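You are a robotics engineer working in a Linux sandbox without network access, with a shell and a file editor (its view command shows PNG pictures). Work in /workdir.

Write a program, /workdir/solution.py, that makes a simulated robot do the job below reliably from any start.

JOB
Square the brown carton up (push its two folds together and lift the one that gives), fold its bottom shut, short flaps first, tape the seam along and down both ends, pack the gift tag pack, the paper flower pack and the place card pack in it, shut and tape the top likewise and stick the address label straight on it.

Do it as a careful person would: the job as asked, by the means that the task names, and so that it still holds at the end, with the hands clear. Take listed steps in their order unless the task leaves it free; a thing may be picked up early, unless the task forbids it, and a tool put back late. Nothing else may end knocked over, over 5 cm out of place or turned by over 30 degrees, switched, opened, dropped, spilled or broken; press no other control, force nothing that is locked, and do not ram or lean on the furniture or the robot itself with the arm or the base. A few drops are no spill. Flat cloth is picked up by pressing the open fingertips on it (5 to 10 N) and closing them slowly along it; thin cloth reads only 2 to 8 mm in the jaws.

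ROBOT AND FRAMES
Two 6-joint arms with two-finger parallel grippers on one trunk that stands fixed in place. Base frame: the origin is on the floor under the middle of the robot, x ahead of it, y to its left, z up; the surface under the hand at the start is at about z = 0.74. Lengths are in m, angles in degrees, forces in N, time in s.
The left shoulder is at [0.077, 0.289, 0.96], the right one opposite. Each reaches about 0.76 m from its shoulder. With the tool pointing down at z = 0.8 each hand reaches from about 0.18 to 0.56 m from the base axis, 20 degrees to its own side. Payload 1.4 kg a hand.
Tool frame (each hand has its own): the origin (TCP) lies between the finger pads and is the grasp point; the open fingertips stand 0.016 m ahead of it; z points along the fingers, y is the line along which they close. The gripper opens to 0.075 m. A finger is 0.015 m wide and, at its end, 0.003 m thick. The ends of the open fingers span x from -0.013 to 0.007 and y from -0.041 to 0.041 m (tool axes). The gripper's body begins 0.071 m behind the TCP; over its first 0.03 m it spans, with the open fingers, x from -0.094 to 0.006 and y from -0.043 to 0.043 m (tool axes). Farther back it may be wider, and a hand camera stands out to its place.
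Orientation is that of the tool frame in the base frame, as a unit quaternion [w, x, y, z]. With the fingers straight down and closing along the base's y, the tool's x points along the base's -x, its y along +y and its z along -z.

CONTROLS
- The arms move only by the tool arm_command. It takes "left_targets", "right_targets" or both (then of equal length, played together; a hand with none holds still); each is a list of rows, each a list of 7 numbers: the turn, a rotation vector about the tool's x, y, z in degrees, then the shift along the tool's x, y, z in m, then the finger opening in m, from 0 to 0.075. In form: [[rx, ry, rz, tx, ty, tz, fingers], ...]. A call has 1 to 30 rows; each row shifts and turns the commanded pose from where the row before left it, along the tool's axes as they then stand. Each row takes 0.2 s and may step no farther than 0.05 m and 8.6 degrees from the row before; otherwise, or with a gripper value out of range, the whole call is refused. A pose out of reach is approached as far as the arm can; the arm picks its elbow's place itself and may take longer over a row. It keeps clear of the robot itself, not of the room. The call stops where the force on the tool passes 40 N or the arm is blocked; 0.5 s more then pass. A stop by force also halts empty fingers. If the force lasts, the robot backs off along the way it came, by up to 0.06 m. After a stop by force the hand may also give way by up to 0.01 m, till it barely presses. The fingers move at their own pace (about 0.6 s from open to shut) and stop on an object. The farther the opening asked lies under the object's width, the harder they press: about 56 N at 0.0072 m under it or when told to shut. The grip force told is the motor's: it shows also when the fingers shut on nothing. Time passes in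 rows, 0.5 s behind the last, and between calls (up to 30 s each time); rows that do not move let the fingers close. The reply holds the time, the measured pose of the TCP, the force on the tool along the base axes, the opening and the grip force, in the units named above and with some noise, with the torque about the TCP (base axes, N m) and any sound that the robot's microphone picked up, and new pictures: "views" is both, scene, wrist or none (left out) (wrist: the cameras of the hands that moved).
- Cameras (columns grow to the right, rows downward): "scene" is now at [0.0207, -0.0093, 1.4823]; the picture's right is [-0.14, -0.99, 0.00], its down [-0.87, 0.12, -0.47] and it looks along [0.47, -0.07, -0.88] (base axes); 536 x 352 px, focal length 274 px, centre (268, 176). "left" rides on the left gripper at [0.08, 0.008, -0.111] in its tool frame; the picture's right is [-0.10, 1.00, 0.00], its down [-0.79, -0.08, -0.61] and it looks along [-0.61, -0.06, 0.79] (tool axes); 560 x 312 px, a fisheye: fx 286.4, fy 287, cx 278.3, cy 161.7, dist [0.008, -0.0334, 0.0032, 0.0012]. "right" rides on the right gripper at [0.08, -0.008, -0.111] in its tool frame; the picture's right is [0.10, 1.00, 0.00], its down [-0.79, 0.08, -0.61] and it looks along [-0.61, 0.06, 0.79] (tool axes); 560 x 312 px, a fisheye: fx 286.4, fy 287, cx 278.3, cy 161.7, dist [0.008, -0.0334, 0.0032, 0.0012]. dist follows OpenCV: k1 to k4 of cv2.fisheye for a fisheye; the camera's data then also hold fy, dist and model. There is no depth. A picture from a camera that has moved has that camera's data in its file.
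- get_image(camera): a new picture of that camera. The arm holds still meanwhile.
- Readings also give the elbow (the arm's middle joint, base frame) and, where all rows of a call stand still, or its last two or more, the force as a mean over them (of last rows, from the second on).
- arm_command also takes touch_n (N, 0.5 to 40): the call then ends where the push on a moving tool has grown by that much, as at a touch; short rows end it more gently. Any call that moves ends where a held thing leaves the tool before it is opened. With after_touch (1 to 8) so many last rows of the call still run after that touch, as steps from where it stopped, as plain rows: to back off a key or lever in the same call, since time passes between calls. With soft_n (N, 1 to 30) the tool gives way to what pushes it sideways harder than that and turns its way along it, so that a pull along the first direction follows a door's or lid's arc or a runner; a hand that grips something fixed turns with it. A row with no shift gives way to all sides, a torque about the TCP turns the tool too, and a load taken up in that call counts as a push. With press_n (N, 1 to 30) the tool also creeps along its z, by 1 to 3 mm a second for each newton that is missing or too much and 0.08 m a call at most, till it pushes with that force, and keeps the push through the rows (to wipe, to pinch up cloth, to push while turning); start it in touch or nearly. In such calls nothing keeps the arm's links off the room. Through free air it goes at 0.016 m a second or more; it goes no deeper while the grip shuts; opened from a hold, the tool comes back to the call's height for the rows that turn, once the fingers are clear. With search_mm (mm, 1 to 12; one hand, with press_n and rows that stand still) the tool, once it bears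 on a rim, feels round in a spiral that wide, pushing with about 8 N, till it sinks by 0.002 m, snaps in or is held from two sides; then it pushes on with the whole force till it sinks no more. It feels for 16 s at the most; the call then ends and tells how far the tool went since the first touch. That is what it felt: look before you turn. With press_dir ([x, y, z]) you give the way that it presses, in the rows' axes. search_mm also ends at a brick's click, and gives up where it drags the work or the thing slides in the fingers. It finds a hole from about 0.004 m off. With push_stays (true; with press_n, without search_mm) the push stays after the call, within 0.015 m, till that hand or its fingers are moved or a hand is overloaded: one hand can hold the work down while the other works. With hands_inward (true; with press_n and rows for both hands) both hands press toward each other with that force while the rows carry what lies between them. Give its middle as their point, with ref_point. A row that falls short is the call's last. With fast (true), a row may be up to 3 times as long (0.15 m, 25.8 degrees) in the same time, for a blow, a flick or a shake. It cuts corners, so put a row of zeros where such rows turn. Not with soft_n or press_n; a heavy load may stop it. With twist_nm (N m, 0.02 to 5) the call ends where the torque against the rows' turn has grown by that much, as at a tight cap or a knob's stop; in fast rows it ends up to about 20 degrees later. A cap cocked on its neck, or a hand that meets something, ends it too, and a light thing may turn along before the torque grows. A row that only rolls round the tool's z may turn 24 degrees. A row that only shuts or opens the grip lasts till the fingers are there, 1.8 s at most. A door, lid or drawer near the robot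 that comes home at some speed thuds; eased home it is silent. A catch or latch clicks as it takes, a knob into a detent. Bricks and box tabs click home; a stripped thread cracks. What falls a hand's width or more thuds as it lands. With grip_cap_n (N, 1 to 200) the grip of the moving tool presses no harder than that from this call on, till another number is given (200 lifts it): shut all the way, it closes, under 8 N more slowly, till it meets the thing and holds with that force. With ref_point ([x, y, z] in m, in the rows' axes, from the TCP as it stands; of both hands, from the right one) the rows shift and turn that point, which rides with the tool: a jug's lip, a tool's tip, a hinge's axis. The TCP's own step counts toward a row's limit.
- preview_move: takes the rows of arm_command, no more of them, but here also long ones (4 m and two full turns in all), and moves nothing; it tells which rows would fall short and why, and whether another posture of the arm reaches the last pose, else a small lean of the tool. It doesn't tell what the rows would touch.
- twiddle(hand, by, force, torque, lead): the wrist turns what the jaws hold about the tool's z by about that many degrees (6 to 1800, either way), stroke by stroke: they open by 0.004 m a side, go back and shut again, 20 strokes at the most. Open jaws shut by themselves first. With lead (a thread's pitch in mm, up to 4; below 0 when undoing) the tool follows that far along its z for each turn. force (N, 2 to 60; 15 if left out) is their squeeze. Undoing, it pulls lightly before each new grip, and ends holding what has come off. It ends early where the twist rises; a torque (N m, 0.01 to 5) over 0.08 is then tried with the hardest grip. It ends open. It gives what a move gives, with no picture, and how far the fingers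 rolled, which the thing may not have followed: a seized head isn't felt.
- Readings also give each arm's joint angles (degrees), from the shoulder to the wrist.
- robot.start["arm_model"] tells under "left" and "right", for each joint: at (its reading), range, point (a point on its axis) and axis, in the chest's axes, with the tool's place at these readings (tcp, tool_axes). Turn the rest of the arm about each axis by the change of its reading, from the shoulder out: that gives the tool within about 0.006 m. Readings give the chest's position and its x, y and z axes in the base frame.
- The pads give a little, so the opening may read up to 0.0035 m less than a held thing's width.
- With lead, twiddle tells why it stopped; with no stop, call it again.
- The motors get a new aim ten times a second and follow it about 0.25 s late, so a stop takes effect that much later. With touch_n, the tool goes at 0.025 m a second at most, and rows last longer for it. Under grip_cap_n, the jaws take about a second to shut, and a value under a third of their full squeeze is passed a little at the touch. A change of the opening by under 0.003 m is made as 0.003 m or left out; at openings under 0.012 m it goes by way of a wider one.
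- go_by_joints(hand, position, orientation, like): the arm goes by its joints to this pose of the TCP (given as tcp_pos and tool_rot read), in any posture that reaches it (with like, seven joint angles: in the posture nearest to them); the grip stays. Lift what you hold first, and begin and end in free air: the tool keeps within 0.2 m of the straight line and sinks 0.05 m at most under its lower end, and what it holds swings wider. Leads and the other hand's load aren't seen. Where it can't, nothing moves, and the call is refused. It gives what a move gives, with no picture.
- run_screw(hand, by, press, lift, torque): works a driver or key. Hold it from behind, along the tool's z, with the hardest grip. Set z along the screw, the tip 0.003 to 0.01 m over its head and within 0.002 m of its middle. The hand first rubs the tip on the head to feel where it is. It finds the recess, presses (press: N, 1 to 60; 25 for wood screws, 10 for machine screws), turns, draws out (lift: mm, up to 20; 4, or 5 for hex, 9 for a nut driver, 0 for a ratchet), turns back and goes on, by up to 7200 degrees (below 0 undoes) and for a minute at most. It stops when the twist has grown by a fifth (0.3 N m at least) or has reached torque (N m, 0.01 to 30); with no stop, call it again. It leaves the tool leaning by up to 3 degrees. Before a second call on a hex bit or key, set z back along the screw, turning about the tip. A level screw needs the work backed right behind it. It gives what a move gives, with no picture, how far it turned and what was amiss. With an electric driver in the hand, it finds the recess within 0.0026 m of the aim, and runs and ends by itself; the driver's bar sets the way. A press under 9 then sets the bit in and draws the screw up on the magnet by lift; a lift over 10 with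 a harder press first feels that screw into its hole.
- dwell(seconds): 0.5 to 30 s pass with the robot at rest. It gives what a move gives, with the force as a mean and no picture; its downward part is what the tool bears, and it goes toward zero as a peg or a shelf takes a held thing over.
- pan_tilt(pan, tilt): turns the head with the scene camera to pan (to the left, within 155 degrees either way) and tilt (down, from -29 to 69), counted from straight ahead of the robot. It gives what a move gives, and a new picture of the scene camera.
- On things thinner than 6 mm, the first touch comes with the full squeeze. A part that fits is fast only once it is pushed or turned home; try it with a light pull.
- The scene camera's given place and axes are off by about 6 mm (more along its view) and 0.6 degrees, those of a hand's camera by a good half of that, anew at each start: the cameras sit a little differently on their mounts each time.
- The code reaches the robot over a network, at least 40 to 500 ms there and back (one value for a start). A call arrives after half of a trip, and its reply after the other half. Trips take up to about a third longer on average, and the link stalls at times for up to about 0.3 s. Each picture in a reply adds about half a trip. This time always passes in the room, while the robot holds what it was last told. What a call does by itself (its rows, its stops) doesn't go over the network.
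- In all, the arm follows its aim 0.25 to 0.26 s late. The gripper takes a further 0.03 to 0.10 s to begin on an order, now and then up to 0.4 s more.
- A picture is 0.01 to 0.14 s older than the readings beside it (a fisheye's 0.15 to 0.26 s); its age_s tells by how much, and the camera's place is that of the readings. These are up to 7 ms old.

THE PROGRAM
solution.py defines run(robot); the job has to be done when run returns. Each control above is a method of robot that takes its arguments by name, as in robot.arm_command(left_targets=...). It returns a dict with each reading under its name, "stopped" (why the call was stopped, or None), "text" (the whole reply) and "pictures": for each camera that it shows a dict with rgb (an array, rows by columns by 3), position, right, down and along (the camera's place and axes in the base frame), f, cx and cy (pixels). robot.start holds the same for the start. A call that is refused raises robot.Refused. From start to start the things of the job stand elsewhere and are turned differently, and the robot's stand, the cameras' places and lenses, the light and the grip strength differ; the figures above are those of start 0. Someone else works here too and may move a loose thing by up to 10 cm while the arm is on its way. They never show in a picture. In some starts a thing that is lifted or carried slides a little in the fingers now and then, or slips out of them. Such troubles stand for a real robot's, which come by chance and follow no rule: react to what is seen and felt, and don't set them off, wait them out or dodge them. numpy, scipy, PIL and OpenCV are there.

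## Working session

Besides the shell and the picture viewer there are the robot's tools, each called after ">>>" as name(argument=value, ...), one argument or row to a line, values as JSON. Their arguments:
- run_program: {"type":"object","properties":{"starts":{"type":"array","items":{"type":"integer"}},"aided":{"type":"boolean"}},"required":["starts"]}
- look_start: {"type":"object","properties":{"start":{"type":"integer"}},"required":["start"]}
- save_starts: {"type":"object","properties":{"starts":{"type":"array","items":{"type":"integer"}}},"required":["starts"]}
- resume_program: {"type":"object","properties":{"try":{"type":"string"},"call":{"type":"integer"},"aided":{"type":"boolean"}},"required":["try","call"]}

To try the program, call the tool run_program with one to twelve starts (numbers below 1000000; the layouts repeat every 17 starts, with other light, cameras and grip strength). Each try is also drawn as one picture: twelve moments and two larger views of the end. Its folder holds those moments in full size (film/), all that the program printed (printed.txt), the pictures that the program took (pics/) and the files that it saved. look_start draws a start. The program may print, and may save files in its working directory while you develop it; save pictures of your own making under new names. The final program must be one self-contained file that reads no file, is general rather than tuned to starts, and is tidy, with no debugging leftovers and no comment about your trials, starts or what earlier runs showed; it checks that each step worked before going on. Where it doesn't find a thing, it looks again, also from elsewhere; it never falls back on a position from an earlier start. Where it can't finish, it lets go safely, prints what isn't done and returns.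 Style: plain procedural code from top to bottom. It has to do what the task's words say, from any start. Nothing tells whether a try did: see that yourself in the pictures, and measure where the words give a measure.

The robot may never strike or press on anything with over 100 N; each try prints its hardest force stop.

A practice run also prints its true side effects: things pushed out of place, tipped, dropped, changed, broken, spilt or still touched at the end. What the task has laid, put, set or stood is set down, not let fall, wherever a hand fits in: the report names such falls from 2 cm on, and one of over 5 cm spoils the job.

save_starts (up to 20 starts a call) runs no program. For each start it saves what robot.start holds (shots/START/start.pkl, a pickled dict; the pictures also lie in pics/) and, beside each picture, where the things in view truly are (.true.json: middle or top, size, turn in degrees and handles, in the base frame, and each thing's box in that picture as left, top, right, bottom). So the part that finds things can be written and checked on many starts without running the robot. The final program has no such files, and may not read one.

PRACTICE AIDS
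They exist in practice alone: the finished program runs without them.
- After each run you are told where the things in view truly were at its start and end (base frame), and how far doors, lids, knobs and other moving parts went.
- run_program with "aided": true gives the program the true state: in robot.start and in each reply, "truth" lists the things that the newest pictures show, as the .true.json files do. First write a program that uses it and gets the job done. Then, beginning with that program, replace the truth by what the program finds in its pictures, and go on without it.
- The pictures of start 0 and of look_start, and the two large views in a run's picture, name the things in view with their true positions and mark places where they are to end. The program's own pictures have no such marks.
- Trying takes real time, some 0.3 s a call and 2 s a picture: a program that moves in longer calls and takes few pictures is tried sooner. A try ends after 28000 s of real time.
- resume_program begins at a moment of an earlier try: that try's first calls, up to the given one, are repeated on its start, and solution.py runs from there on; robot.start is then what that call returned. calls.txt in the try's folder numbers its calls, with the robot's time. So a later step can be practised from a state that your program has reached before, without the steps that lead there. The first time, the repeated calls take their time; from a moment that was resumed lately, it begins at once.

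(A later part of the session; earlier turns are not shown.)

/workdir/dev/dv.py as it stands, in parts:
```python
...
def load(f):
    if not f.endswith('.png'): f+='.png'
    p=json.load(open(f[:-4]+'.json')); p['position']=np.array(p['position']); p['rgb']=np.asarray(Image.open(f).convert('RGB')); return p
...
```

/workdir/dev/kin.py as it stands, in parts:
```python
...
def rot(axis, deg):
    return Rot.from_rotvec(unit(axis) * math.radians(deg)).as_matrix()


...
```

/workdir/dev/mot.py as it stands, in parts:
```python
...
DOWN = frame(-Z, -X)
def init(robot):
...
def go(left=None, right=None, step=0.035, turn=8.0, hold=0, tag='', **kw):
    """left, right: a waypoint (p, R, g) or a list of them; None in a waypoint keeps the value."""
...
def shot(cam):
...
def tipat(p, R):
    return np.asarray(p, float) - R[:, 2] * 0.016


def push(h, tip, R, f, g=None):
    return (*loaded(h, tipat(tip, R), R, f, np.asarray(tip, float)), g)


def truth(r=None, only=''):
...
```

```bash
cd /workdir; ls; ls dev runs; cat dev/mot.py; cat dev/e4.py
```

```text
__pycache__
dev
pics
runs
shots
solution.py
start0
dev:
b.sh
cam.py
dq.py
dv.py
e1.py
e2.py
e3.py
e4.py
e5.py
geo.py
kin.py
lib0.py
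mont.py
mot.py
v.py

runs:
002_start0
003_start0
004_start0
005_start0
006_start0
007_start0
008_start0
009_start0
010_start0
011_start0
012_start0

np.set_printoptions(precision=4, suppress=True, linewidth=200)
S = {}
DOWN = frame(-Z, -X)


def init(robot):
    S['robot'] = robot
    S['last'] = robot.start
    S['cmd'] = {h: pose(h) for h in HANDS}
    S['grip'] = {h: float(np.clip(robot.start[h + '_finger_gap'], 0, 0.075)) for h in HANDS}
    for h in HANDS:
        if robot.start[h + '_gripper_force'] > 3:
            S['grip'][h] = 0.0
    S['n'] = 0


def pose(h):
    r = S['last']
    return np.array(r[h + '_tcp_pos'], float), quat_to_mat(r[h + '_tool_rot'])


def force(h):
    return np.array(S['last'][h + '_ft_force'])


def gap(h):
    return S['last'][h + '_finger_gap']


def go(left=None, right=None, step=0.035, turn=8.0, hold=0, tag='', **kw):
    """left, right: a waypoint (p, R, g) or a list of them; None in a waypoint keeps the value."""
    ways = {h: (w if isinstance(w, list) else [w]) for h, w in (('left', left), ('right', right)) if w is not None}
    count = max(len(w) for w in ways.values())
    cur = {h: (S['cmd'][h][0], S['cmd'][h][1], S['grip'][h]) for h in ways}
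    rows = {h: [] for h in ways}
    worst = {h: (99, None) for h in ways}
    for k in range(count):
        nxt = {}
        n = 1
        for h, w in ways.items():
            t = tuple(w[min(k, len(w) - 1)]) + (None, None)
            nxt[h] = tuple(cur[h][i] if t[i] is None else (np.asarray(t[i], float) if i < 2 else t[i]) for i in range(3))
            n = max(n, math.ceil(np.linalg.norm(nxt[h][0] - cur[h][0]) / step - 1e-6),
                    math.ceil(np.linalg.norm(rotvec(cur[h][1].T @ nxt[h][1])) / turn - 1e-6))
        for h in ways:
            p, R, _ = cur[h]
            dp = (nxt[h][0] - p) / n
            rv = rotvec(R.T @ nxt[h][1]) / n
            for i in range(n):
                rows[h].append([float(v) for v in (*rv, *(R.T @ dp), nxt[h][2])])
                R = R @ Rot.from_rotvec(np.radians(rv)).as_matrix()
                p = p + dp
                q, m = ik(h, p, R)
                if m < worst[h][0]:
                    worst[h] = (m, q.round(0))
        cur = nxt
    for h in ways:
        rows[h] += [[0.0] * 6 + [float(cur[h][2])]] * hold
        if worst[h][0] < 0:
            print('   !! reach', h, round(worst[h][0], 1), worst[h][1])
    total = len(next(iter(rows.values())))
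    views = kw.pop('views', None)
    for i in range(0, total, 30):
        extra = dict(kw)
        if views and i + 30 >= total:
            extra['views'] = views
        r = S['robot'].arm_command(**{h + '_targets': rows[h][i:i + 30] for h in ways}, **extra)
        S['last'] = r
        S['n'] += 1
        if r['stopped']:
            break
    odd = [l for l in r['text'].split('\n') if not l.startswith(('t:', 'left_', 'right_', 'chest', 'head', 'left joints', 'right joints', 'pictures'))]
    odd = [l for l in odd if not l.startswith('stops so far')]
    for h in ways:
        S['grip'][h] = cur[h][2]
        pm, Rm = pose(h)
        S['cmd'][h] = (pm, Rm) if r['stopped'] or 'short' in r['text'] or 'press_n' in kw or 'soft_n' in kw else cur[h][:2]
        print('#%d t%.0f' % (S['n'], r['t']), tag, h[0], pm.round(3), 'e', ((pm - cur[h][0]) * 1000).round(0), rotvec(Rm @ cur[h][1].T).round(0), 'F', r[h + '_ft_force'], 'g', r[h + '_finger_gap'], r[h + '_gripper_force'])
    log('go', tag, {h: cur[h] for h in ways}, r)
    if odd:
        print('    ', ' | '.join(odd)[:400])
    return r


def shot(cam):
    r = S['robot'].get_image(camera=cam)
    S['n'] += 1
    print('#%d' % S['n'], 'pic', cam)
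    S['pic'] = r
    log('pic', cam, None, r)
    return r


def log(kind, tag, cmd, r):
    import pickle
    with open('log.pkl', 'ab') as f:
        pickle.dump((S['n'], kind, tag, cmd, {k: v for k, v in r.items() if k != 'pictures'}, {c: {a: b for a, b in p.items() if a != 'rgb'} for c, p in r.get('pictures', {}).items()}), f)


def tipat(p, R):
    return np.asarray(p, float) - R[:, 2] * 0.016


def push(h, tip, R, f, g=None):
    return (*loaded(h, tipat(tip, R), R, f, np.asarray(tip, float)), g)


def truth(r=None, only=''):
    r = r or S.get('pic')
    out = []
    for t in r.get('truth', []):
        if only in t['name']:
            n = t['name'].replace('brown carton', 'C').replace(' flap', '').replace('bottom', 'B').replace('top', 'T')
            if 'now' in t:
                out.append('%s %.1f' % (n, t['now']))
            elif 'centre' in t and (only or 'pack' not in n and 'feeder' not in n and 'leaflet' not in n):
                out.append('%s %s y%.0f t%s' % (n, t['centre'], t['yaw'], t['tilt']))
            elif 'top' in t:
                out.append('%s %s' % (n, t['top']))
    print('     T:', '; '.join(out))


CAM_P = {'left': vec(0.08, 0.008, -0.111), 'right': vec(0.08, -0.008, -0.111)}


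def look_pose(h, cam, target, off=20):
    """Tool pose that puts the camera at cam, with target off degrees above the picture's middle."""
    d = unit(np.asarray(target) - cam)
    a = math.radians(37.6 - off)
    dt = vec(-math.sin(a), 0, math.cos(a))
    best = None
    for k in range(0, 360, 10):
        F = frame(d, rot(d, k) @ np.cross(d, vec(0.3, 0.5, 0.8)))
        R = F @ frame(dt, X).T
        p = cam - R @ CAM_P[h]
        q, m = ik(h, p, R)
        low = min((p + R @ vec(x, y, z))[2] for x, y, z in [(0, .04, .016), (0, -.04, .016), (-.094, .045, -.07), (-.094, -.045, -.07)])
        sc = min(m, 15) + min(low - 0.82, 0) * 300 - abs(q[5]) * 0.02
        if best is None or sc > best[0]:
            best = (sc, p, R, m, low)
    print('look', best[1], best[3], best[4])
    return best[1], best[2]
def wall_angle():
    r = shot('scene')
    a = [t['now'] if 'back' not in t['name'] else 180 - t['now'] for t in r['truth'] if t['name'].endswith('wall')]
    return a[0] if a else -1


def run(robot):
    init(robot)
    P = rot(Y, -20) @ DOWN
    RL = rot(X, -20) @ P
    RR = rot(X, 19) @ P
    x = 0.417
    go(left=(tipat([x, -0.036, 0.80], RL), RL, 0.0), right=(tipat([x, -0.420, 0.82], RR), RR, 0.0))
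    go(left=(tipat([x, -0.034, 0.75], RL), RL, 0.0), right=(tipat([x, -0.420, 0.75], RR), RR, 0.0), step=0.02)
    go(left=push('left', [x, -0.034, 0.745], RL, [0, -2, -6]), right=push('right', [x, -0.418, 0.742], RR, [0, 0, -2]), step=0.01)
    go(right=push('right', [x, -0.405, 0.742], RR, [0, 6, -1]), step=0.01)
    f = 28
    res = []
    for tl, tr, z in ((20, 19, 0.743), (20, 19, 0.75), (20, 19, 0.765), (20, 12, 0.765), (20, 3, 0.765), (10, 3, 0.765), (10, 19, 0.765), (30, 19, 0.765), (30, 8, 0.765), (40, 8, 0.765), (40, 19, 0.765), (40, 30, 0.765)):
        go(left=push('left', [x, -0.034, 0.745], rot(X, -tl) @ P, [0, -f * 0.7, -9]), right=push('right', [x, -0.392, z], rot(X, tr) @ P, [0, f, -f * 0.04]), step=0.012, turn=4)
        a = wall_angle()
        res.append((tl, tr, z, a, round(force('right')[1])))
        if a > 10:
            break
    print('\n' * 3, res)
```

```bash
cd /workdir; cat dev/kin.py dev/cam.py dev/geo.py dev/v.py dev/dv.py dev/b.sh
```

```text
import math
import numpy as np
import cv2
from scipy.spatial.transform import Rotation as Rot

X, Y, Z = np.eye(3)
HANDS = ('left', 'right')
SIDE = {'left': 1.0, 'right': -1.0}
J_LO = np.array([-140., -80., 24., -82., 10., -112.])
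J_HI = np.array([165., 110., 168., 81., 170., 112.])


def vec(*v):
    return np.array(v, float)


def unit(v):
    v = np.asarray(v, float)
    return v / np.linalg.norm(v)


def rot(axis, deg):
    return Rot.from_rotvec(unit(axis) * math.radians(deg)).as_matrix()


def rotvec(R):
    return np.degrees(Rot.from_matrix(R).as_rotvec())


def quat_to_mat(q):
    return Rot.from_quat([q[1], q[2], q[3], q[0]]).as_matrix()


def mat_to_quat(R):
    q = Rot.from_matrix(R).as_quat()
    return [float(q[3]), float(q[0]), float(q[1]), float(q[2])]


def frame(z, x):
    z = unit(z)
    x = np.asarray(x, float)
    x = unit(x - z * (x @ z))
    return np.column_stack([x, np.cross(z, x), z])


def fk(h, q, links=False):
    s = SIDE[h]
    az = -s * q[0]
    A = rot(Z, az)
    base = vec(0.06, 0.3 * s, 0.96)
    sh = base + A @ vec(0.02, 0, 0)
    R2 = A @ rot(Y, q[1])
    el = sh + R2 @ vec(0, 0, 0.264)
    R3 = R2 @ rot(Y, q[2])
    w4 = el + R3 @ vec(-0.06, 0, 0.245)
    R4 = R3 @ rot(Y, q[3])
    w5 = w4 + R4 @ vec(0, 0, 0.074)
    R5 = R4 @ rot(X, -s * (q[4] - 90))
    R = R5 @ rot(Z, -s * q[5])
    p = w5 + R @ vec(0.044, 0, 0.1665)
    if links:
        return p, R, [sh, el, w4, w5]
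    return p, R


def ik(h, p, R):
    """Joint angles, and by how many degrees they stay inside their ranges (below 0: out of reach)."""
    s = SIDE[h]
    w = p - R @ vec(0.044, 0, 0.1665) - vec(0.06, 0.3 * s, 0.96)
    az = math.degrees(math.atan2(w[1], w[0]))
    A = rot(Z, az)
    w = A.T @ w
    Rl = A.T @ R
    z = Rl[:, 2]
    pitch = math.degrees(math.atan2(z[0], z[2])) % 360
    if pitch > 300:
        pitch -= 360
    side = math.degrees(math.asin(np.clip(-z[1], -1, 1)))
    Rr = (rot(Y, pitch) @ rot(X, side)).T @ Rl
    roll = math.degrees(math.atan2(Rr[1, 0], Rr[0, 0]))
    u = w[0] - 0.02 - 0.074 * math.sin(math.radians(pitch))
    v = w[2] - 0.074 * math.cos(math.radians(pitch))
    a, b, d = 0.264, math.hypot(0.245, 0.06), math.hypot(u, v)
    c = (d * d - a * a - b * b) / (2 * a * b)
    bend = math.acos(np.clip(c, -1, 1))
    q2 = math.degrees(math.atan2(u, v) - math.atan2(b * math.sin(bend), a + b * math.cos(bend)))
    q3 = math.degrees(bend + math.atan2(0.06, 0.245))
    q = vec(-s * az, q2, q3, pitch - q2 - q3, 90 - s * side, -s * roll)
    margin = min((q - J_LO).min(), (J_HI - q).min()) - max(0.0, d - a - b) * 1000
    return q, margin


def jacobian(h, q):
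    p, R = fk(h, q)
    J = np.zeros((6, 6))
    for i in range(6):
        p1, R1 = fk(h, q + np.eye(6)[i] * 0.01)
        J[:3, i] = (p1 - p) / math.radians(0.01)
        J[3:, i] = rotvec(R1 @ R.T) / 0.01
    return J


KP = np.array([320., 350., 280., 12., 12., 12.])


def loaded(h, p, R, f, at=None):
    """The pose to command so that the hand, held at p and R, pushes with force f at point at."""
    q, _ = ik(h, p, R)
    f = np.asarray(f, float)
    m = np.zeros(3) if at is None else np.cross(at - p, f)
    return fk(h, q + np.degrees(jacobian(h, q).T @ np.concatenate([f, m]) / KP))


def cam_axes(pic):
    return np.column_stack([unit(pic['right']), unit(pic['down']), unit(pic['along'])])


def project(pic, pts):
    """Pixels of points of the base frame."""
    c = (np.asarray(pts, float) - pic['position']) @ cam_axes(pic)
    if pic.get('model') == 'fisheye':
        r = np.hypot(c[..., 0], c[..., 1]) + 1e-12
        th = np.minimum(np.arctan2(r, c[..., 2]), 1.45)
        k = pic['dist']
        t2 = th * th
        s = th * (1 + t2 * (k[0] + t2 * (k[1] + t2 * (k[2] + t2 * k[3])))) / r
        return np.stack([pic['cx'] + pic['f'] * s * c[..., 0], pic['cy'] + pic['fy'] * s * c[..., 1]], -1)
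    d = np.maximum(c[..., 2], 1e-3)
    return np.stack([pic['cx'] + pic['f'] * c[..., 0] / d, pic['cy'] + pic['f'] * c[..., 1] / d], -1)


def rays(pic, px):
    """Unit rays of the base frame through pixels."""
    px = np.asarray(px, float)
    x = (px[..., 0] - pic['cx']) / pic['f']
    y = (px[..., 1] - pic['cy']) / pic.get('fy', pic['f'])
    if pic.get('model') == 'fisheye':
        r = np.hypot(x, y) + 1e-12
        k = pic['dist']
        th = r.copy()
        for _ in range(8):
            t2 = th * th
            th = r / (1 + t2 * (k[0] + t2 * (k[1] + t2 * (k[2] + t2 * k[3]))))
        c = np.stack([np.sin(th) * x / r, np.sin(th) * y / r, np.cos(th)], -1)
    else:
        c = np.stack([x, y, np.ones_like(x)], -1)
        c /= np.linalg.norm(c, axis=-1, keepdims=True)
    return c @ cam_axes(pic).T


def on_plane(pic, px, z):
    d = rays(pic, px)
    return pic['position'] + d * ((z - pic['position'][2]) / d[..., 2])[..., None]
exec(open('/workdir/dev/dv.py').read())
from scipy.spatial import ConvexHull, cKDTree
DOWN = frame(-Z, -X)
def boxpts(lo,hi): return np.array([[x,y,z] for x in (lo[0],hi[0]) for y in (lo[1],hi[1]) for z in (lo[2],hi[2])],float)
def cyl(a,b,r,n=10):
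    a=np.asarray(a,float); b=np.asarray(b,float); F=frame(b-a,[0.31,0.57,0.76]); t=np.arange(n)*2*np.pi/n
    c=r*(np.outer(np.cos(t),F[:,0])+np.outer(np.sin(t),F[:,1])); return np.vstack([a+c,b+c])
def hand_parts(h,g):
    P={}
    for s in (1,-1):
        f=[]
        for z,x0,t in ((0.016,-0.009,0.003),(-0.035,-0.058,0.014),(-0.065,-0.06,0.024)):
            for x in (x0,0.006):
                for y in (0,t): f.append((x,s*(g/2+y),z))
        P['f%+d'%s]=np.array(f)
        P['fb%+d'%s]=np.array([(x,s*(g/2+y),z) for x,z in ((-0.058,-0.035),(-0.095,-0.052),(-0.095,-0.07),(-0.058,-0.07)) for y in (0,0.022 if z<-0.05 else 0.014)])
    P['body']=boxpts((-0.095,-0.043,-0.095),(0.005,0.043,-0.068))
    P['motor']=cyl((-0.045,0,-0.09),(-0.045,0,-0.195),0.029)
    P['boom']=cyl((-0.02,0,-0.122),(0.08,0.008*SIDE[h],-0.122),0.005,4)
    P['cam']=boxpts((0.07,0.008*SIDE[h]-0.015,-0.138),(0.105,0.008*SIDE[h]+0.015,-0.104))
    return P
def arm(h,p,R,g=0.0):
    P={h[0]+':'+k:v@R.T+p for k,v in hand_parts(h,g).items()}
    q,m=ik(h,p,R); _,_,(sh,el,w4,w5)=fk(h,q,True)
    A=rot(Z,-SIDE[h]*q[0]); up=A@rot(Y,q[1]+q[2]+q[3])@-X; n=A@Y; fu=A@rot(Y,q[1]+q[2])@-X
    P[h[0]+':m5']=cyl(w5+up*0.03,w5+up*0.10,0.031); P[h[0]+':m4']=cyl(w4-n*0.04,w4+n*0.04,0.033)
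    P[h[0]+':l4']=cyl(w4,w5+up*0.05,0.022)
    P[h[0]+':fore']=cyl(el+fu*0.06,w4,0.032); P[h[0]+':upper']=cyl(sh,el,0.04); P[h[0]+':elb']=cyl(el-n*0.05+fu*0.02,el+n*0.05+fu*0.02,0.06)
    return P
def gun(o,G):
    """o: roller centre, G: gun axes"""
    P={'roller':cyl((0,0,-0.025),(0,0,0.025),0.0125),'roll':cyl((-0.108,0.0575,-0.025),(-0.108,0.0575,0.025),0.055,16),'handle':boxpts((-0.295,0.021,-0.016),(-0.175,0.045,0.016)),
       'blade':boxpts((-0.022,0.012,-0.025),(-0.011,0.023,0.025)),'plate':np.array([(x,y,z) for x,y in ((0,-0.005),(0,0.02),(-0.1,0.07),(-0.19,0.06),(-0.19,0.025)) for z in (-0.029,-0.026)])}
    return {'g:'+k:v@G.T+o for k,v in P.items()}
def carton(o,C,th=90,B=(0,0,0,0),T=(0,0,0,0)):
    """o centre of box; C columns: length (to the left wall), width (front->back wall), height (bottom->top). flap angles: front, left, back, right"""
    L,W,H,t,fl=0.22,0.15,0.091,0.003,0.074
    d=vec(-math.cos(math.radians(th)),math.sin(math.radians(th)),0)*W
    c=[vec(-L/2,-W/2,0),vec(L/2,-W/2,0)]; c+=[c[1]+d,c[0]+d]
    P={}
    for k,n in enumerate('flbr'):
        a,b=c[k],c[(k+1)%4]; e=unit(b-a); inn=np.cross(Z,e)
        P['c:'+n]=np.array([p+inn*w+Z*z for p in (a,b) for w in (0,t) for z in (-H/2,H/2)])
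        for s,A,nm in ((-1,B,'B'),(1,T,'T')):
            an=math.radians(A[k]); f=Z*s*math.cos(an)+inn*math.sin(an); nn=inn*math.cos(an)-Z*s*math.sin(an)
            P['c:'+n+nm]=np.array([p+Z*s*(H/2-0.003*(k%2))+f*u+nn*w for p in (a+e*0.003,b-e*0.003) for w in (0,t) for u in (0,fl)])
    return {k:v@C.T+o for k,v in P.items()}
def obox(name,c,size,yaw):
    s=np.array(size)/2; return {name:boxpts(-s,s)@rot(Z,yaw).T+np.array(c)}
def scene(s,withgun=True):
    P={}
    T={}
    for f in glob.glob('/workdir/shots/%d/pics/*.true.json'%s):
        for t in json.load(open(f))['things']: T[t['name']]=t
    for n,t in T.items():
        if 'pack' in n or 'feeder' in n or 'leaflet' in n: P.update(obox('o:'+n[:6],t['centre'],t['size'],t['yaw']))
        if 'gun' in n and withgun: G=rot(Z,t['yaw']); P.update(gun(np.array(t['centre'])+G@vec(0.141,-0.05,0),G))
    return P
def _samp(v):
    H=ConvexHull(v); pts=[v]
    for s in H.simplices:
        for a,b in ((0,1),(1,2),(0,2)):
            n=int(np.linalg.norm(v[s[a]]-v[s[b]])/0.006)+1
            pts.append(v[s[a]]+np.linspace(0,1,n+1)[:,None]*(v[s[b]]-v[s[a]]))
    return np.vstack(pts),H.equations
def clash(A,B,tol=0.005):
    out=[]
    SA={k:None for k in A}; SB={k:None for k in B}
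    for a,va in A.items():
        for b,vb in B.items():
            if (va.min(0)-tol>vb.max(0)).any() or (vb.min(0)-tol>va.max(0)).any(): continue
            if SA[a] is None: SA[a]=_samp(va)
            if SB[b] is None: SB[b]=_samp(vb)
            d=min((SA[a][0]@SB[b][1][:,:3].T+SB[b][1][:,3]).max(1).min(),(SB[b][0]@SA[a][1][:,:3].T+SA[a][1][:,3]).max(1).min())
            if d<tol: out.append('%s-%s %.0f'%(a,b,d*1000))
    return out
def lowest(A):
    k=min(A,key=lambda k:A[k][:,2].min()); return k,round(float(A[k][:,2].min()-0.74)*1000)
COL={'l':(90,200,90),'r':(220,90,90),'c':(210,170,110),'g':(90,120,230),'o':(170,170,170)}
def draw(P,view,centre=(0.38,-0.15,0.85),size=420,scale=700):
    F={'top':np.array([-Y,-X,-Z]),'back':np.array([-Y,-Z,X]),'right':np.array([X,-Z,Y])}[view] if isinstance(view,str) else None
    if F is None:
        a=unit(view); r=unit(np.cross(a,Z)); F=np.array([r,np.cross(a,r),a])
    im=np.full((size,size,3),255,np.uint8); zb=np.full((size,size),9.0,np.float32)
    P=dict(P); P['t:']=boxpts((0.27,-0.8,0.72),(0.9,0.45,0.74))
    gy,gx=np.mgrid[:size,:size]
    for k,v in P.items():
        c=(v-centre)@F.T; uv=c[:,:2]*scale+size/2; H=ConvexHull(c)
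        for s,e in zip(H.simplices,H.equations):
            if e[2]>-1e-4: continue
            m=np.zeros((size,size),np.uint8); cv2.fillConvexPoly(m,np.round(uv[s]).astype(np.int32),1); m=m>0
            d=np.clip(-(e[0]*(gx[m]-size/2)/scale+e[1]*(gy[m]-size/2)/scale+e[3])/e[2],c[s,2].min(),c[s,2].max())
            ok=d<zb[m]; idx=(gy[m][ok],gx[m][ok]); zb[idx]=d[ok]
            im[idx]=np.array(COL.get(k[0],(240,230,210)))*(0.65+0.35*abs(e[:3]@unit([0.3,0.5,0.8])))
    ed=np.abs(cv2.Laplacian(zb,cv2.CV_32F))>0.004; im[ed]=im[ed]//2
    return im
def show(Ps,views=('top','back','right'),**kw):
    if isinstance(Ps,dict): Ps=[Ps]
    save(np.vstack([np.hstack([draw(P,v,**kw) for v in views]) for P in Ps]))
#!/usr/bin/env python3
"""v.py run cols scale sel... ; run = number or 'last'; sel = index into the sorted pictures (after the start's), a:b range, f<k> film; optional @x0,y0,x1,y1"""
import sys, os, glob
from PIL import Image, ImageDraw
run, cols, sc = sys.argv[1], int(sys.argv[2]), float(sys.argv[3])
d = sorted(glob.glob('/workdir/runs/*'))[-1] if run=='last' else glob.glob('/workdir/runs/%03d_*'%int(run))[0]
allp=[f for f in sorted(glob.glob(d+'/pics/*.png')) if not os.path.basename(f).startswith('000_')]
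film=sorted(glob.glob(d+'/film/*.png'))
ims=[]
if os.path.exists('/workdir/pics/a.png'): os.remove('/workdir/pics/a.png')
for s in sys.argv[4:]:
    crop=None
    if '@' in s:
        s,c=s.split('@'); crop=[int(v) for v in c.split(',')]
    src=allp
    if s[0]=='f': src=film; s=s[1:]
    elif s[0] in 'slr':
        src=[f for f in allp if {'s':'scene','l':'left','r':'right'}[s[0]] in os.path.basename(f)]; s=s[1:]
    elif s[0]=='u':
        src=sorted(f for f in glob.glob(d+'/*.png')+glob.glob(d+'/*.jpg') if not f.endswith('film.png')); s=s[1:]
    fs = src[slice(*[int(v) if v else None for v in s.split(':')])] if ':' in s else [src[int(s)]]
    for f in fs:
        im=Image.open(f).convert('RGB')
        if crop: im=im.crop(crop)
        im=im.resize((int(im.width*sc),int(im.height*sc)),Image.LANCZOS)
        n=os.path.basename(f)[:-4]
        dr=ImageDraw.Draw(im); dr.rectangle([0,0,6*len(n)+4,12],fill=(0,0,0)); dr.text((2,0),n,fill=(255,255,0))
        ims.append(im)
w=max(i.width for i in ims); h=max(i.height for i in ims)
rows=(len(ims)+cols-1)//cols
M=Image.new('RGB',(w*min(cols,len(ims)),h*rows))
for k,im in enumerate(ims): M.paste(im,((k%cols)*w,(k//cols)*h))
M.save('/workdir/pics/a.png'); print(d,len(allp),M.size)
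import json, glob, pickle, os
exec(open('/workdir/dev/kin.py').read()); exec(open('/workdir/dev/cam.py').read())
from PIL import Image
np.set_printoptions(precision=4, suppress=True, linewidth=200)
def rundir(n): return glob.glob('/workdir/runs/%03d_*'%n)[0]
def load(f):
    if not f.endswith('.png'): f+='.png'
    p=json.load(open(f[:-4]+'.json')); p['position']=np.array(p['position']); p['rgb']=np.asarray(Image.open(f).convert('RGB')); return p
def topdown(pic,x0,x1,y0,y1,z,res=0.0005,grid=0.01):
    xs=np.arange(x1,x0,-res); ys=np.arange(y1,y0,-res)
    P=np.stack(np.meshgrid(xs,ys,indexing='ij')+[np.full((len(xs),len(ys)),z)] if False else [*np.meshgrid(xs,ys,indexing='ij'),np.full((len(xs),len(ys)),z)],-1)
    uv=project(pic,P).astype(np.float32)
    im=cv2.remap(pic['rgb'],uv[...,0],uv[...,1],cv2.INTER_CUBIC)
    im=(np.clip(im/255.,0,1)**0.7*255).astype('uint8')
    if grid:
        for x in np.arange(np.ceil(x0/grid)*grid,x1,grid):
            for y in np.arange(np.ceil(y0/grid)*grid,y1,grid):
                cv2.circle(im,(int(round((y1-y)/res)),int(round((x1-x)/res))),1,(0,255,0),-1)
        for x in np.arange(np.ceil(x0/grid/2)*grid*2,x1,grid*2): cv2.putText(im,'%.2f'%x,(0,int((x1-x)/res)+4),0,0.4,(255,255,0))
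        for y in np.arange(np.ceil(y0/grid/2)*grid*2,y1,grid*2): cv2.putText(im,'%.2f'%y,(int((y1-y)/res)-16,10),0,0.35,(255,255,0))
    return im
def save(im,n='a'): Image.fromarray(im).save('/workdir/pics/%s.png'%n)
def readlog(n):
    f=open((rundir(n) if isinstance(n,int) else n)+'/log.pkl','rb'); L=[]
    while True:
        try: L.append(pickle.load(f))
        except EOFError: return L
#!/bin/bash
cd /workdir/dev; cat kin.py cam.py mot.py "$@" > ../solution.py; python3 -m py_compile ../solution.py && date
```

View /workdir/start0/pics/000_scene.png

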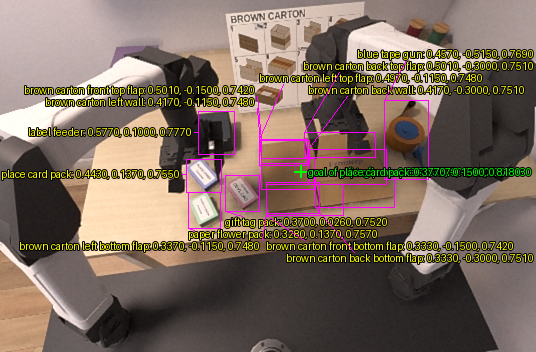

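```bash
cd /workdir; cat runs/012_start0/calls.txt; cat runs/012_start0/printed.txt | tail -30; cat dev/e5.py; ls runs/012_start0 runs/012_start0/film; python3 -c "
import json,glob
for f in glob.glob('shots/0/pics/*scene*.true.json'):
    d=json.load(open(f)); print({k:v for k,v in d.items() if k!='things'})
    for t in d['things']: print(t)
"
```

```text
1 2.2 s arm_command
2 3.6 s arm_command
3 4.8 s arm_command
4 6.2 s arm_command
5 8.3 s arm_command
6 8.4 s get_image
7 9.3 s arm_command
8 9.3 s get_image
9 10.4 s arm_command
10 10.5 s get_image
11 11.5 s arm_command
12 11.6 s get_image
13 12.9 s arm_command
14 12.9 s get_image
15 14.0 s arm_command
16 14.1 s get_image
17 15.7 s arm_command
18 15.8 s get_image
#2 t4  l [ 0.412 -0.028  0.764] e [1. 1. 0.] [ 0. -0.  0.] F [-0.4, -0.5, 0.7] g 0.0 43.0
#2 t4  r [ 0.411 -0.425  0.765] e [-1. -0.  1.] [-0.  0.  0.] F [-2.1, 0.9, 1.6] g 0.0 43.3
#3 t5  l [ 0.409 -0.028  0.761] e [ 5. -3.  7.] [-1. -1.  0.] F [-0.5, 3.7, 9.9] g 0.0 43.2
#3 t5  r [ 0.41  -0.424  0.757] e [ 0. -0.  3.] [ 0. -0. -0.] F [0.7, -3.2, 4.4] g 0.0 42.5
#4 t6  r [ 0.41  -0.407  0.757] e [  7. -18.  -2.] [-5. -1.  0.] F [-2.8, -8.2, 3.5] g 0.0 42.7
#5 t8  l [ 0.408 -0.03   0.762] e [ -3.  54. -25.] [15.  1.  3.] F [-2.8, 25.0, 14.6] g 0.0 42.1
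#5 t8  r [ 0.409 -0.394  0.758] e [ 32. -84. -34.] [-26.  -9.   3.] F [1.5, -32.1, -1.1] g 0.0 42.6
#6 pic scene
#7 t9  l [ 0.409 -0.03   0.762] e [ -3.  54. -25.] [15.  1.  3.] F [-3.6, 25.2, 15.9] g 0.0 43.0
#7 t9  r [ 0.409 -0.394  0.764] e [ 33. -84. -35.] [-26.  -9.   3.] F [0.9, -31.0, -0.7] g 0.0 43.1
#8 pic scene
#9 t10  l [ 0.409 -0.03   0.762] e [ -3.  54. -25.] [15.  1.  3.] F [-3.3, 24.6, 16.2] g 0.0 42.0
#9 t10  r [ 0.408 -0.393  0.78 ] e [ 31. -83. -35.] [-26.  -9.   3.] F [-0.5, -27.8, 1.0] g 0.0 42.2
#10 pic scene
#11 t12  l [ 0.409 -0.03   0.762] e [ -3.  54. -25.] [15.  1.  3.] F [-2.9, 24.5, 16.5] g 0.0 41.9
#11 t12  r [ 0.41  -0.392  0.781] e [ 32. -87. -26.] [-26.  -8.   2.] F [0.5, -30.0, 0.6] g 0.0 42.9
#12 pic scene
#13 t13  l [ 0.409 -0.03   0.762] e [ -3.  54. -25.] [15.  1.  3.] F [-2.3, 24.2, 15.1] g 0.0 42.4
#13 t13  r [ 0.41  -0.388  0.781] e [ 29. -87. -13.] [-25.  -7.   1.] F [-0.4, -30.4, 3.2] g 0.0 42.2
#14 pic scene
#15 t14  l [ 0.409 -0.034  0.762] e [ -8.  68. -25.] [18.  2.  2.] F [-3.9, 24.7, 14.7] g 0.0 42.4
#15 t14  r [ 0.41  -0.389  0.781] e [ 29. -87. -13.] [-25.  -7.   1.] F [0.3, -29.9, 2.8] g 0.0 41.9
#16 pic scene
#17 t16  l [ 0.409 -0.034  0.762] e [ -8.  68. -25.] [18.  2.  2.] F [-3.0, 24.1, 15.3] g 0.0 42.6
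#17 t16  r [ 0.406 -0.393  0.78 ] e [ 29. -83. -34.] [-26.  -8.   3.] F [-0.1, -27.8, 2.2] g 0.0 42.3
#18 pic scene



 [(20, 19, 0.743, 2.0, -32), (20, 19, 0.75, 2.0, -31), (20, 19, 0.765, 2.0, -28), (20, 12, 0.765, 2.0, -30), (20, 3, 0.765, 9.5, -30), (10, 3, 0.765, 9.5, -30), (10, 19, 0.765, 10.7, -28)]
def run(robot):
    init(robot)
    Rl = rot(X, -50) @ rot(Z, -90) @ DOWN
    go(left=([0.36, 0.10, 0.90], Rl, 0.075), right=([0.36, -0.16, 0.84], DOWN, 0.075), hold=2)
    Rl = rot(X, -62) @ rot(Z, -90) @ DOWN
    go(left=([0.39, 0.05, 0.84], Rl, 0.075), hold=2)
    for a, g in ((0, 0.075), (0, 0.0), (90, 0.0), (90, 0.075), (-90, 0.075), (-90, 0.0)):
        go(right=([0.36 + 0.03 * (a != 0), -0.16, 0.82], rot(Z, a) @ DOWN, g), hold=3)
        r = shot('left')
        pickle.dump((pose('right'), pose('left'), r['pictures']['left']), open('g%d_%d.pkl' % (a, g * 1000), 'wb'))
    shot('scene')
import pickle
runs/012_start0:
calls.txt
film
film.png
log.pkl
pics
printed.txt
solution.py

runs/012_start0/film:
00_0s.png
01_6s.png
02_8s.png
03_8s.png
04_9s.png
05_10s.png
06_12s.png
07_13s.png
08_14s.png
09_14s.png
10_16s.png
11_16s.png
{'time_s': 0.0}
{'name': 'brown carton', 'centre': [0.417, -0.15, 0.742], 'size': [0.22, 0.091, 0.004], 'yaw': -90.0, 'tilt': 0, 'foot_top_z': [0.74, 0.743]}
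{'name': 'gift tag pack', 'centre': [0.37, 0.026, 0.752], 'size': [0.092, 0.056, 0.024], 'yaw': 28.0, 'tilt': 0, 'foot_top_z': [0.74, 0.764], 'box': [225, 175, 259, 211]}
{'name': 'brown carton inside', 'top': [0.377, -0.15, 0.818], 'size': [0.208, 0.138], 'yaw': -90.0}
{'name': 'paper flower pack', 'centre': [0.328, 0.137, 0.757], 'size': [0.08, 0.056, 0.034], 'yaw': -158.0, 'tilt': 0, 'foot_top_z': [0.74, 0.774], 'box': [188, 192, 220, 228]}
{'name': 'place card pack', 'centre': [0.443, 0.137, 0.755], 'size': [0.096, 0.054, 0.03], 'yaw': -147.0, 'tilt': 0, 'foot_top_z': [0.74, 0.77], 'box': [186, 159, 221, 192]}
{'name': 'address label', 'centre': [0.544, 0.1, 0.815], 'size': [0.064, 0.1, 0.0], 'yaw': -90.0, 'tilt': 0, 'foot_top_z': [0.814, 0.816]}
{'name': 'brown carton front bottom flap', 'centre': [0.333, -0.15, 0.742], 'handles': [[0.303, -0.114, 0.742]], 'moves': 'turns', 'axis': [0.0, 1.0, 0.0], 'pivot': [0.371, -0.15, 0.742], 'now': 0.0, 'shut_open': [90.0, 0.0], 'box': [266, 184, 343, 215]}
{'name': 'brown carton left bottom flap', 'centre': [0.337, -0.115, 0.748], 'handles': [[0.307, -0.139, 0.749]], 'moves': 'turns', 'axis': [0.0, -1.0, 0.03], 'pivot': [0.375, -0.115, 0.748], 'now': 0.0, 'shut_open': [90.0, 0.0], 'box': [266, 182, 319, 213]}
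{'name': 'brown carton back bottom flap', 'centre': [0.333, -0.3, 0.751], 'handles': [[0.303, -0.336, 0.751]], 'moves': 'turns', 'axis': [0.0, -1.0, 0.0], 'pivot': [0.371, -0.3, 0.751], 'now': 0.0, 'shut_open': [90.0, 0.0], 'box': [315, 174, 394, 207]}
{'name': 'brown carton left wall', 'centre': [0.417, -0.115, 0.748], 'moves': 'turns', 'axis': [-1.0, 0.0, 0.0], 'pivot': [0.417, -0.19, 0.749], 'now': 2.0, 'shut_open': [90.0, 0.0], 'box': [261, 158, 314, 189]}
{'name': 'brown carton back wall', 'centre': [0.417, -0.3, 0.751], 'moves': 'turns', 'axis': [-1.0, 0.0, 0.0], 'pivot': [0.417, -0.41, 0.749], 'now': 178.0, 'shut_open': [90.0, 0.0], 'box': [308, 149, 386, 184]}
{'name': 'brown carton front top flap', 'centre': [0.501, -0.15, 0.742], 'handles': [[0.531, -0.15, 0.742]], 'moves': 'turns', 'axis': [0.0, -1.0, 0.0], 'pivot': [0.463, -0.15, 0.742], 'now': 0.0, 'shut_open': [90.0, 0.0], 'box': [261, 140, 309, 163]}
{'name': 'brown carton left top flap', 'centre': [0.497, -0.115, 0.748], 'handles': [[0.527, -0.115, 0.748]], 'moves': 'turns', 'axis': [0.0, 1.0, -0.03], 'pivot': [0.459, -0.115, 0.748], 'now': 0.0, 'shut_open': [90.0, 0.0], 'box': [259, 139, 307, 165]}
{'name': 'brown carton back top flap', 'centre': [0.501, -0.3, 0.751], 'handles': [[0.531, -0.3, 0.751]], 'moves': 'turns', 'axis': [0.0, 1.0, 0.0], 'pivot': [0.463, -0.3, 0.751], 'now': 0.0, 'shut_open': [90.0, 0.0], 'box': [304, 132, 375, 157]}
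{'name': 'label feeder', 'centre': [0.577, 0.1, 0.777], 'size': [0.12, 0.118, 0.075], 'yaw': -90.0, 'tilt': 0, 'foot_top_z': [0.74, 0.815], 'box': [198, 111, 234, 154]}
{'name': 'blue tape gun', 'centre': [0.457, -0.515, 0.769], 'size': [0.307, 0.125, 0.058], 'yaw': 0.0, 'tilt': 0, 'foot_top_z': [0.74, 0.798], 'handles': [[0.363, -0.532, 0.769]], 'box': [384, 100, 428, 179]}
```

```bash
cd /workdir; python3 dev/v.py 12 2 1.0 s-1 f-1
```

```text
/workdir/runs/012_start0 7 (1280, 400)
```

View /workdir/pics/a.png

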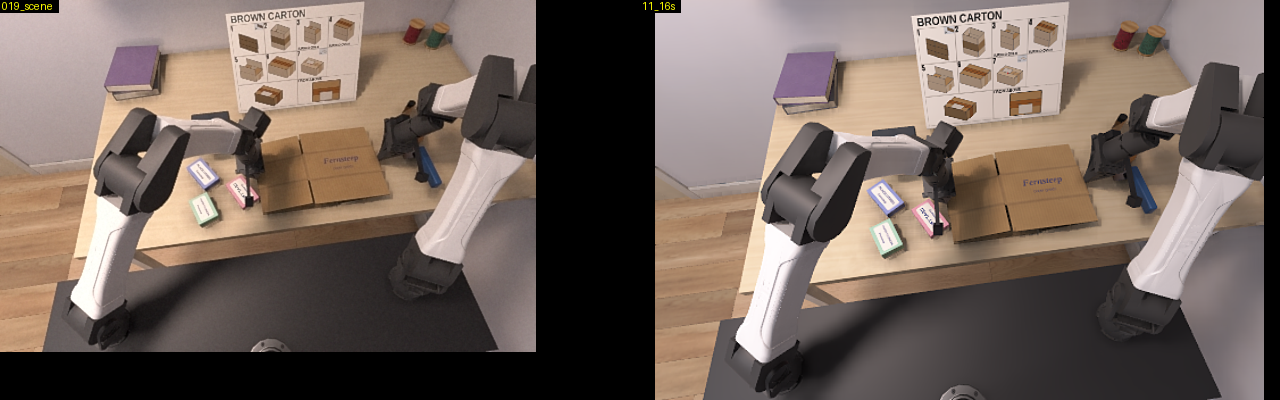

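```bash
cd /workdir; cat > dev/e6.py <<'EOF'
def wall_angle():
    r = shot('scene')
    a = [t['now'] if 'back' not in t['name'] else 180 - t['now'] for t in r['truth'] if t['name'].endswith('wall')]
    c = [(t['centre'], t['yaw'], t['tilt']) for t in r['truth'] if t['name'] == 'brown carton']
    print('   wall', a, c)
    return a[0] if a else -1


def run(robot):
    init(robot)
    P = rot(Y, -20) @ DOWN
    RL = rot(X, -20) @ P
    RR = rot(X, 3) @ P
    x = 0.417
    go(left=(tipat([x, -0.036, 0.80], RL), RL, 0.0), right=(tipat([x, -0.420, 0.82], RR), RR, 0.0))
    go(left=(tipat([x, -0.034, 0.75], RL), RL, 0.0), right=(tipat([x, -0.420, 0.75], RR), RR, 0.0), step=0.02)
    go(left=push('left', [x, -0.034, 0.745], RL, [0, -2, -6]), right=push('right', [x, -0.418, 0.742], RR, [0, 0, -2]), step=0.01)
    go(right=push('right', [x, -0.405, 0.742], RR, [0, 6, -1]), step=0.01)
    f = 22
    go(left=push('left', [x, -0.034, 0.745], RL, [0, -f * 0.8, -7]), right=push('right', [x, -0.398, 0.742], RR, [0, f, -1]), step=0.012, turn=4)
    wall_angle()
    for th, f, tl in ((8, 22, 20), (16, 14, 20), (30, 8, 20), (45, 4, 25), (60, 3, 30), (75, 2, 36), (90, 2, 40)):
        a = math.radians(th)
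        tip = [x, -0.250 - 0.15 * math.cos(a), 0.738 + 0.15 * math.sin(a)]
        go(left=push('left', [x, -0.034, 0.745], rot(X, -tl) @ P, [0, -f * 0.8, -7]), right=push('right', tip, rot(X, 3 + th * 0.3) @ P, [0, f, -f * 0.4 * math.sin(a)]), step=0.012, turn=4)
        wall_angle()
    R = rot(X, 30) @ P
    go(right=(tipat([x, -0.30, 0.90], R), R), hold=3)
    wall_angle()
    robot.dwell(seconds=3)
    wall_angle()
    truth()
EOF
dev/b.sh e6.py
```

```text
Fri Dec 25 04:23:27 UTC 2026
```

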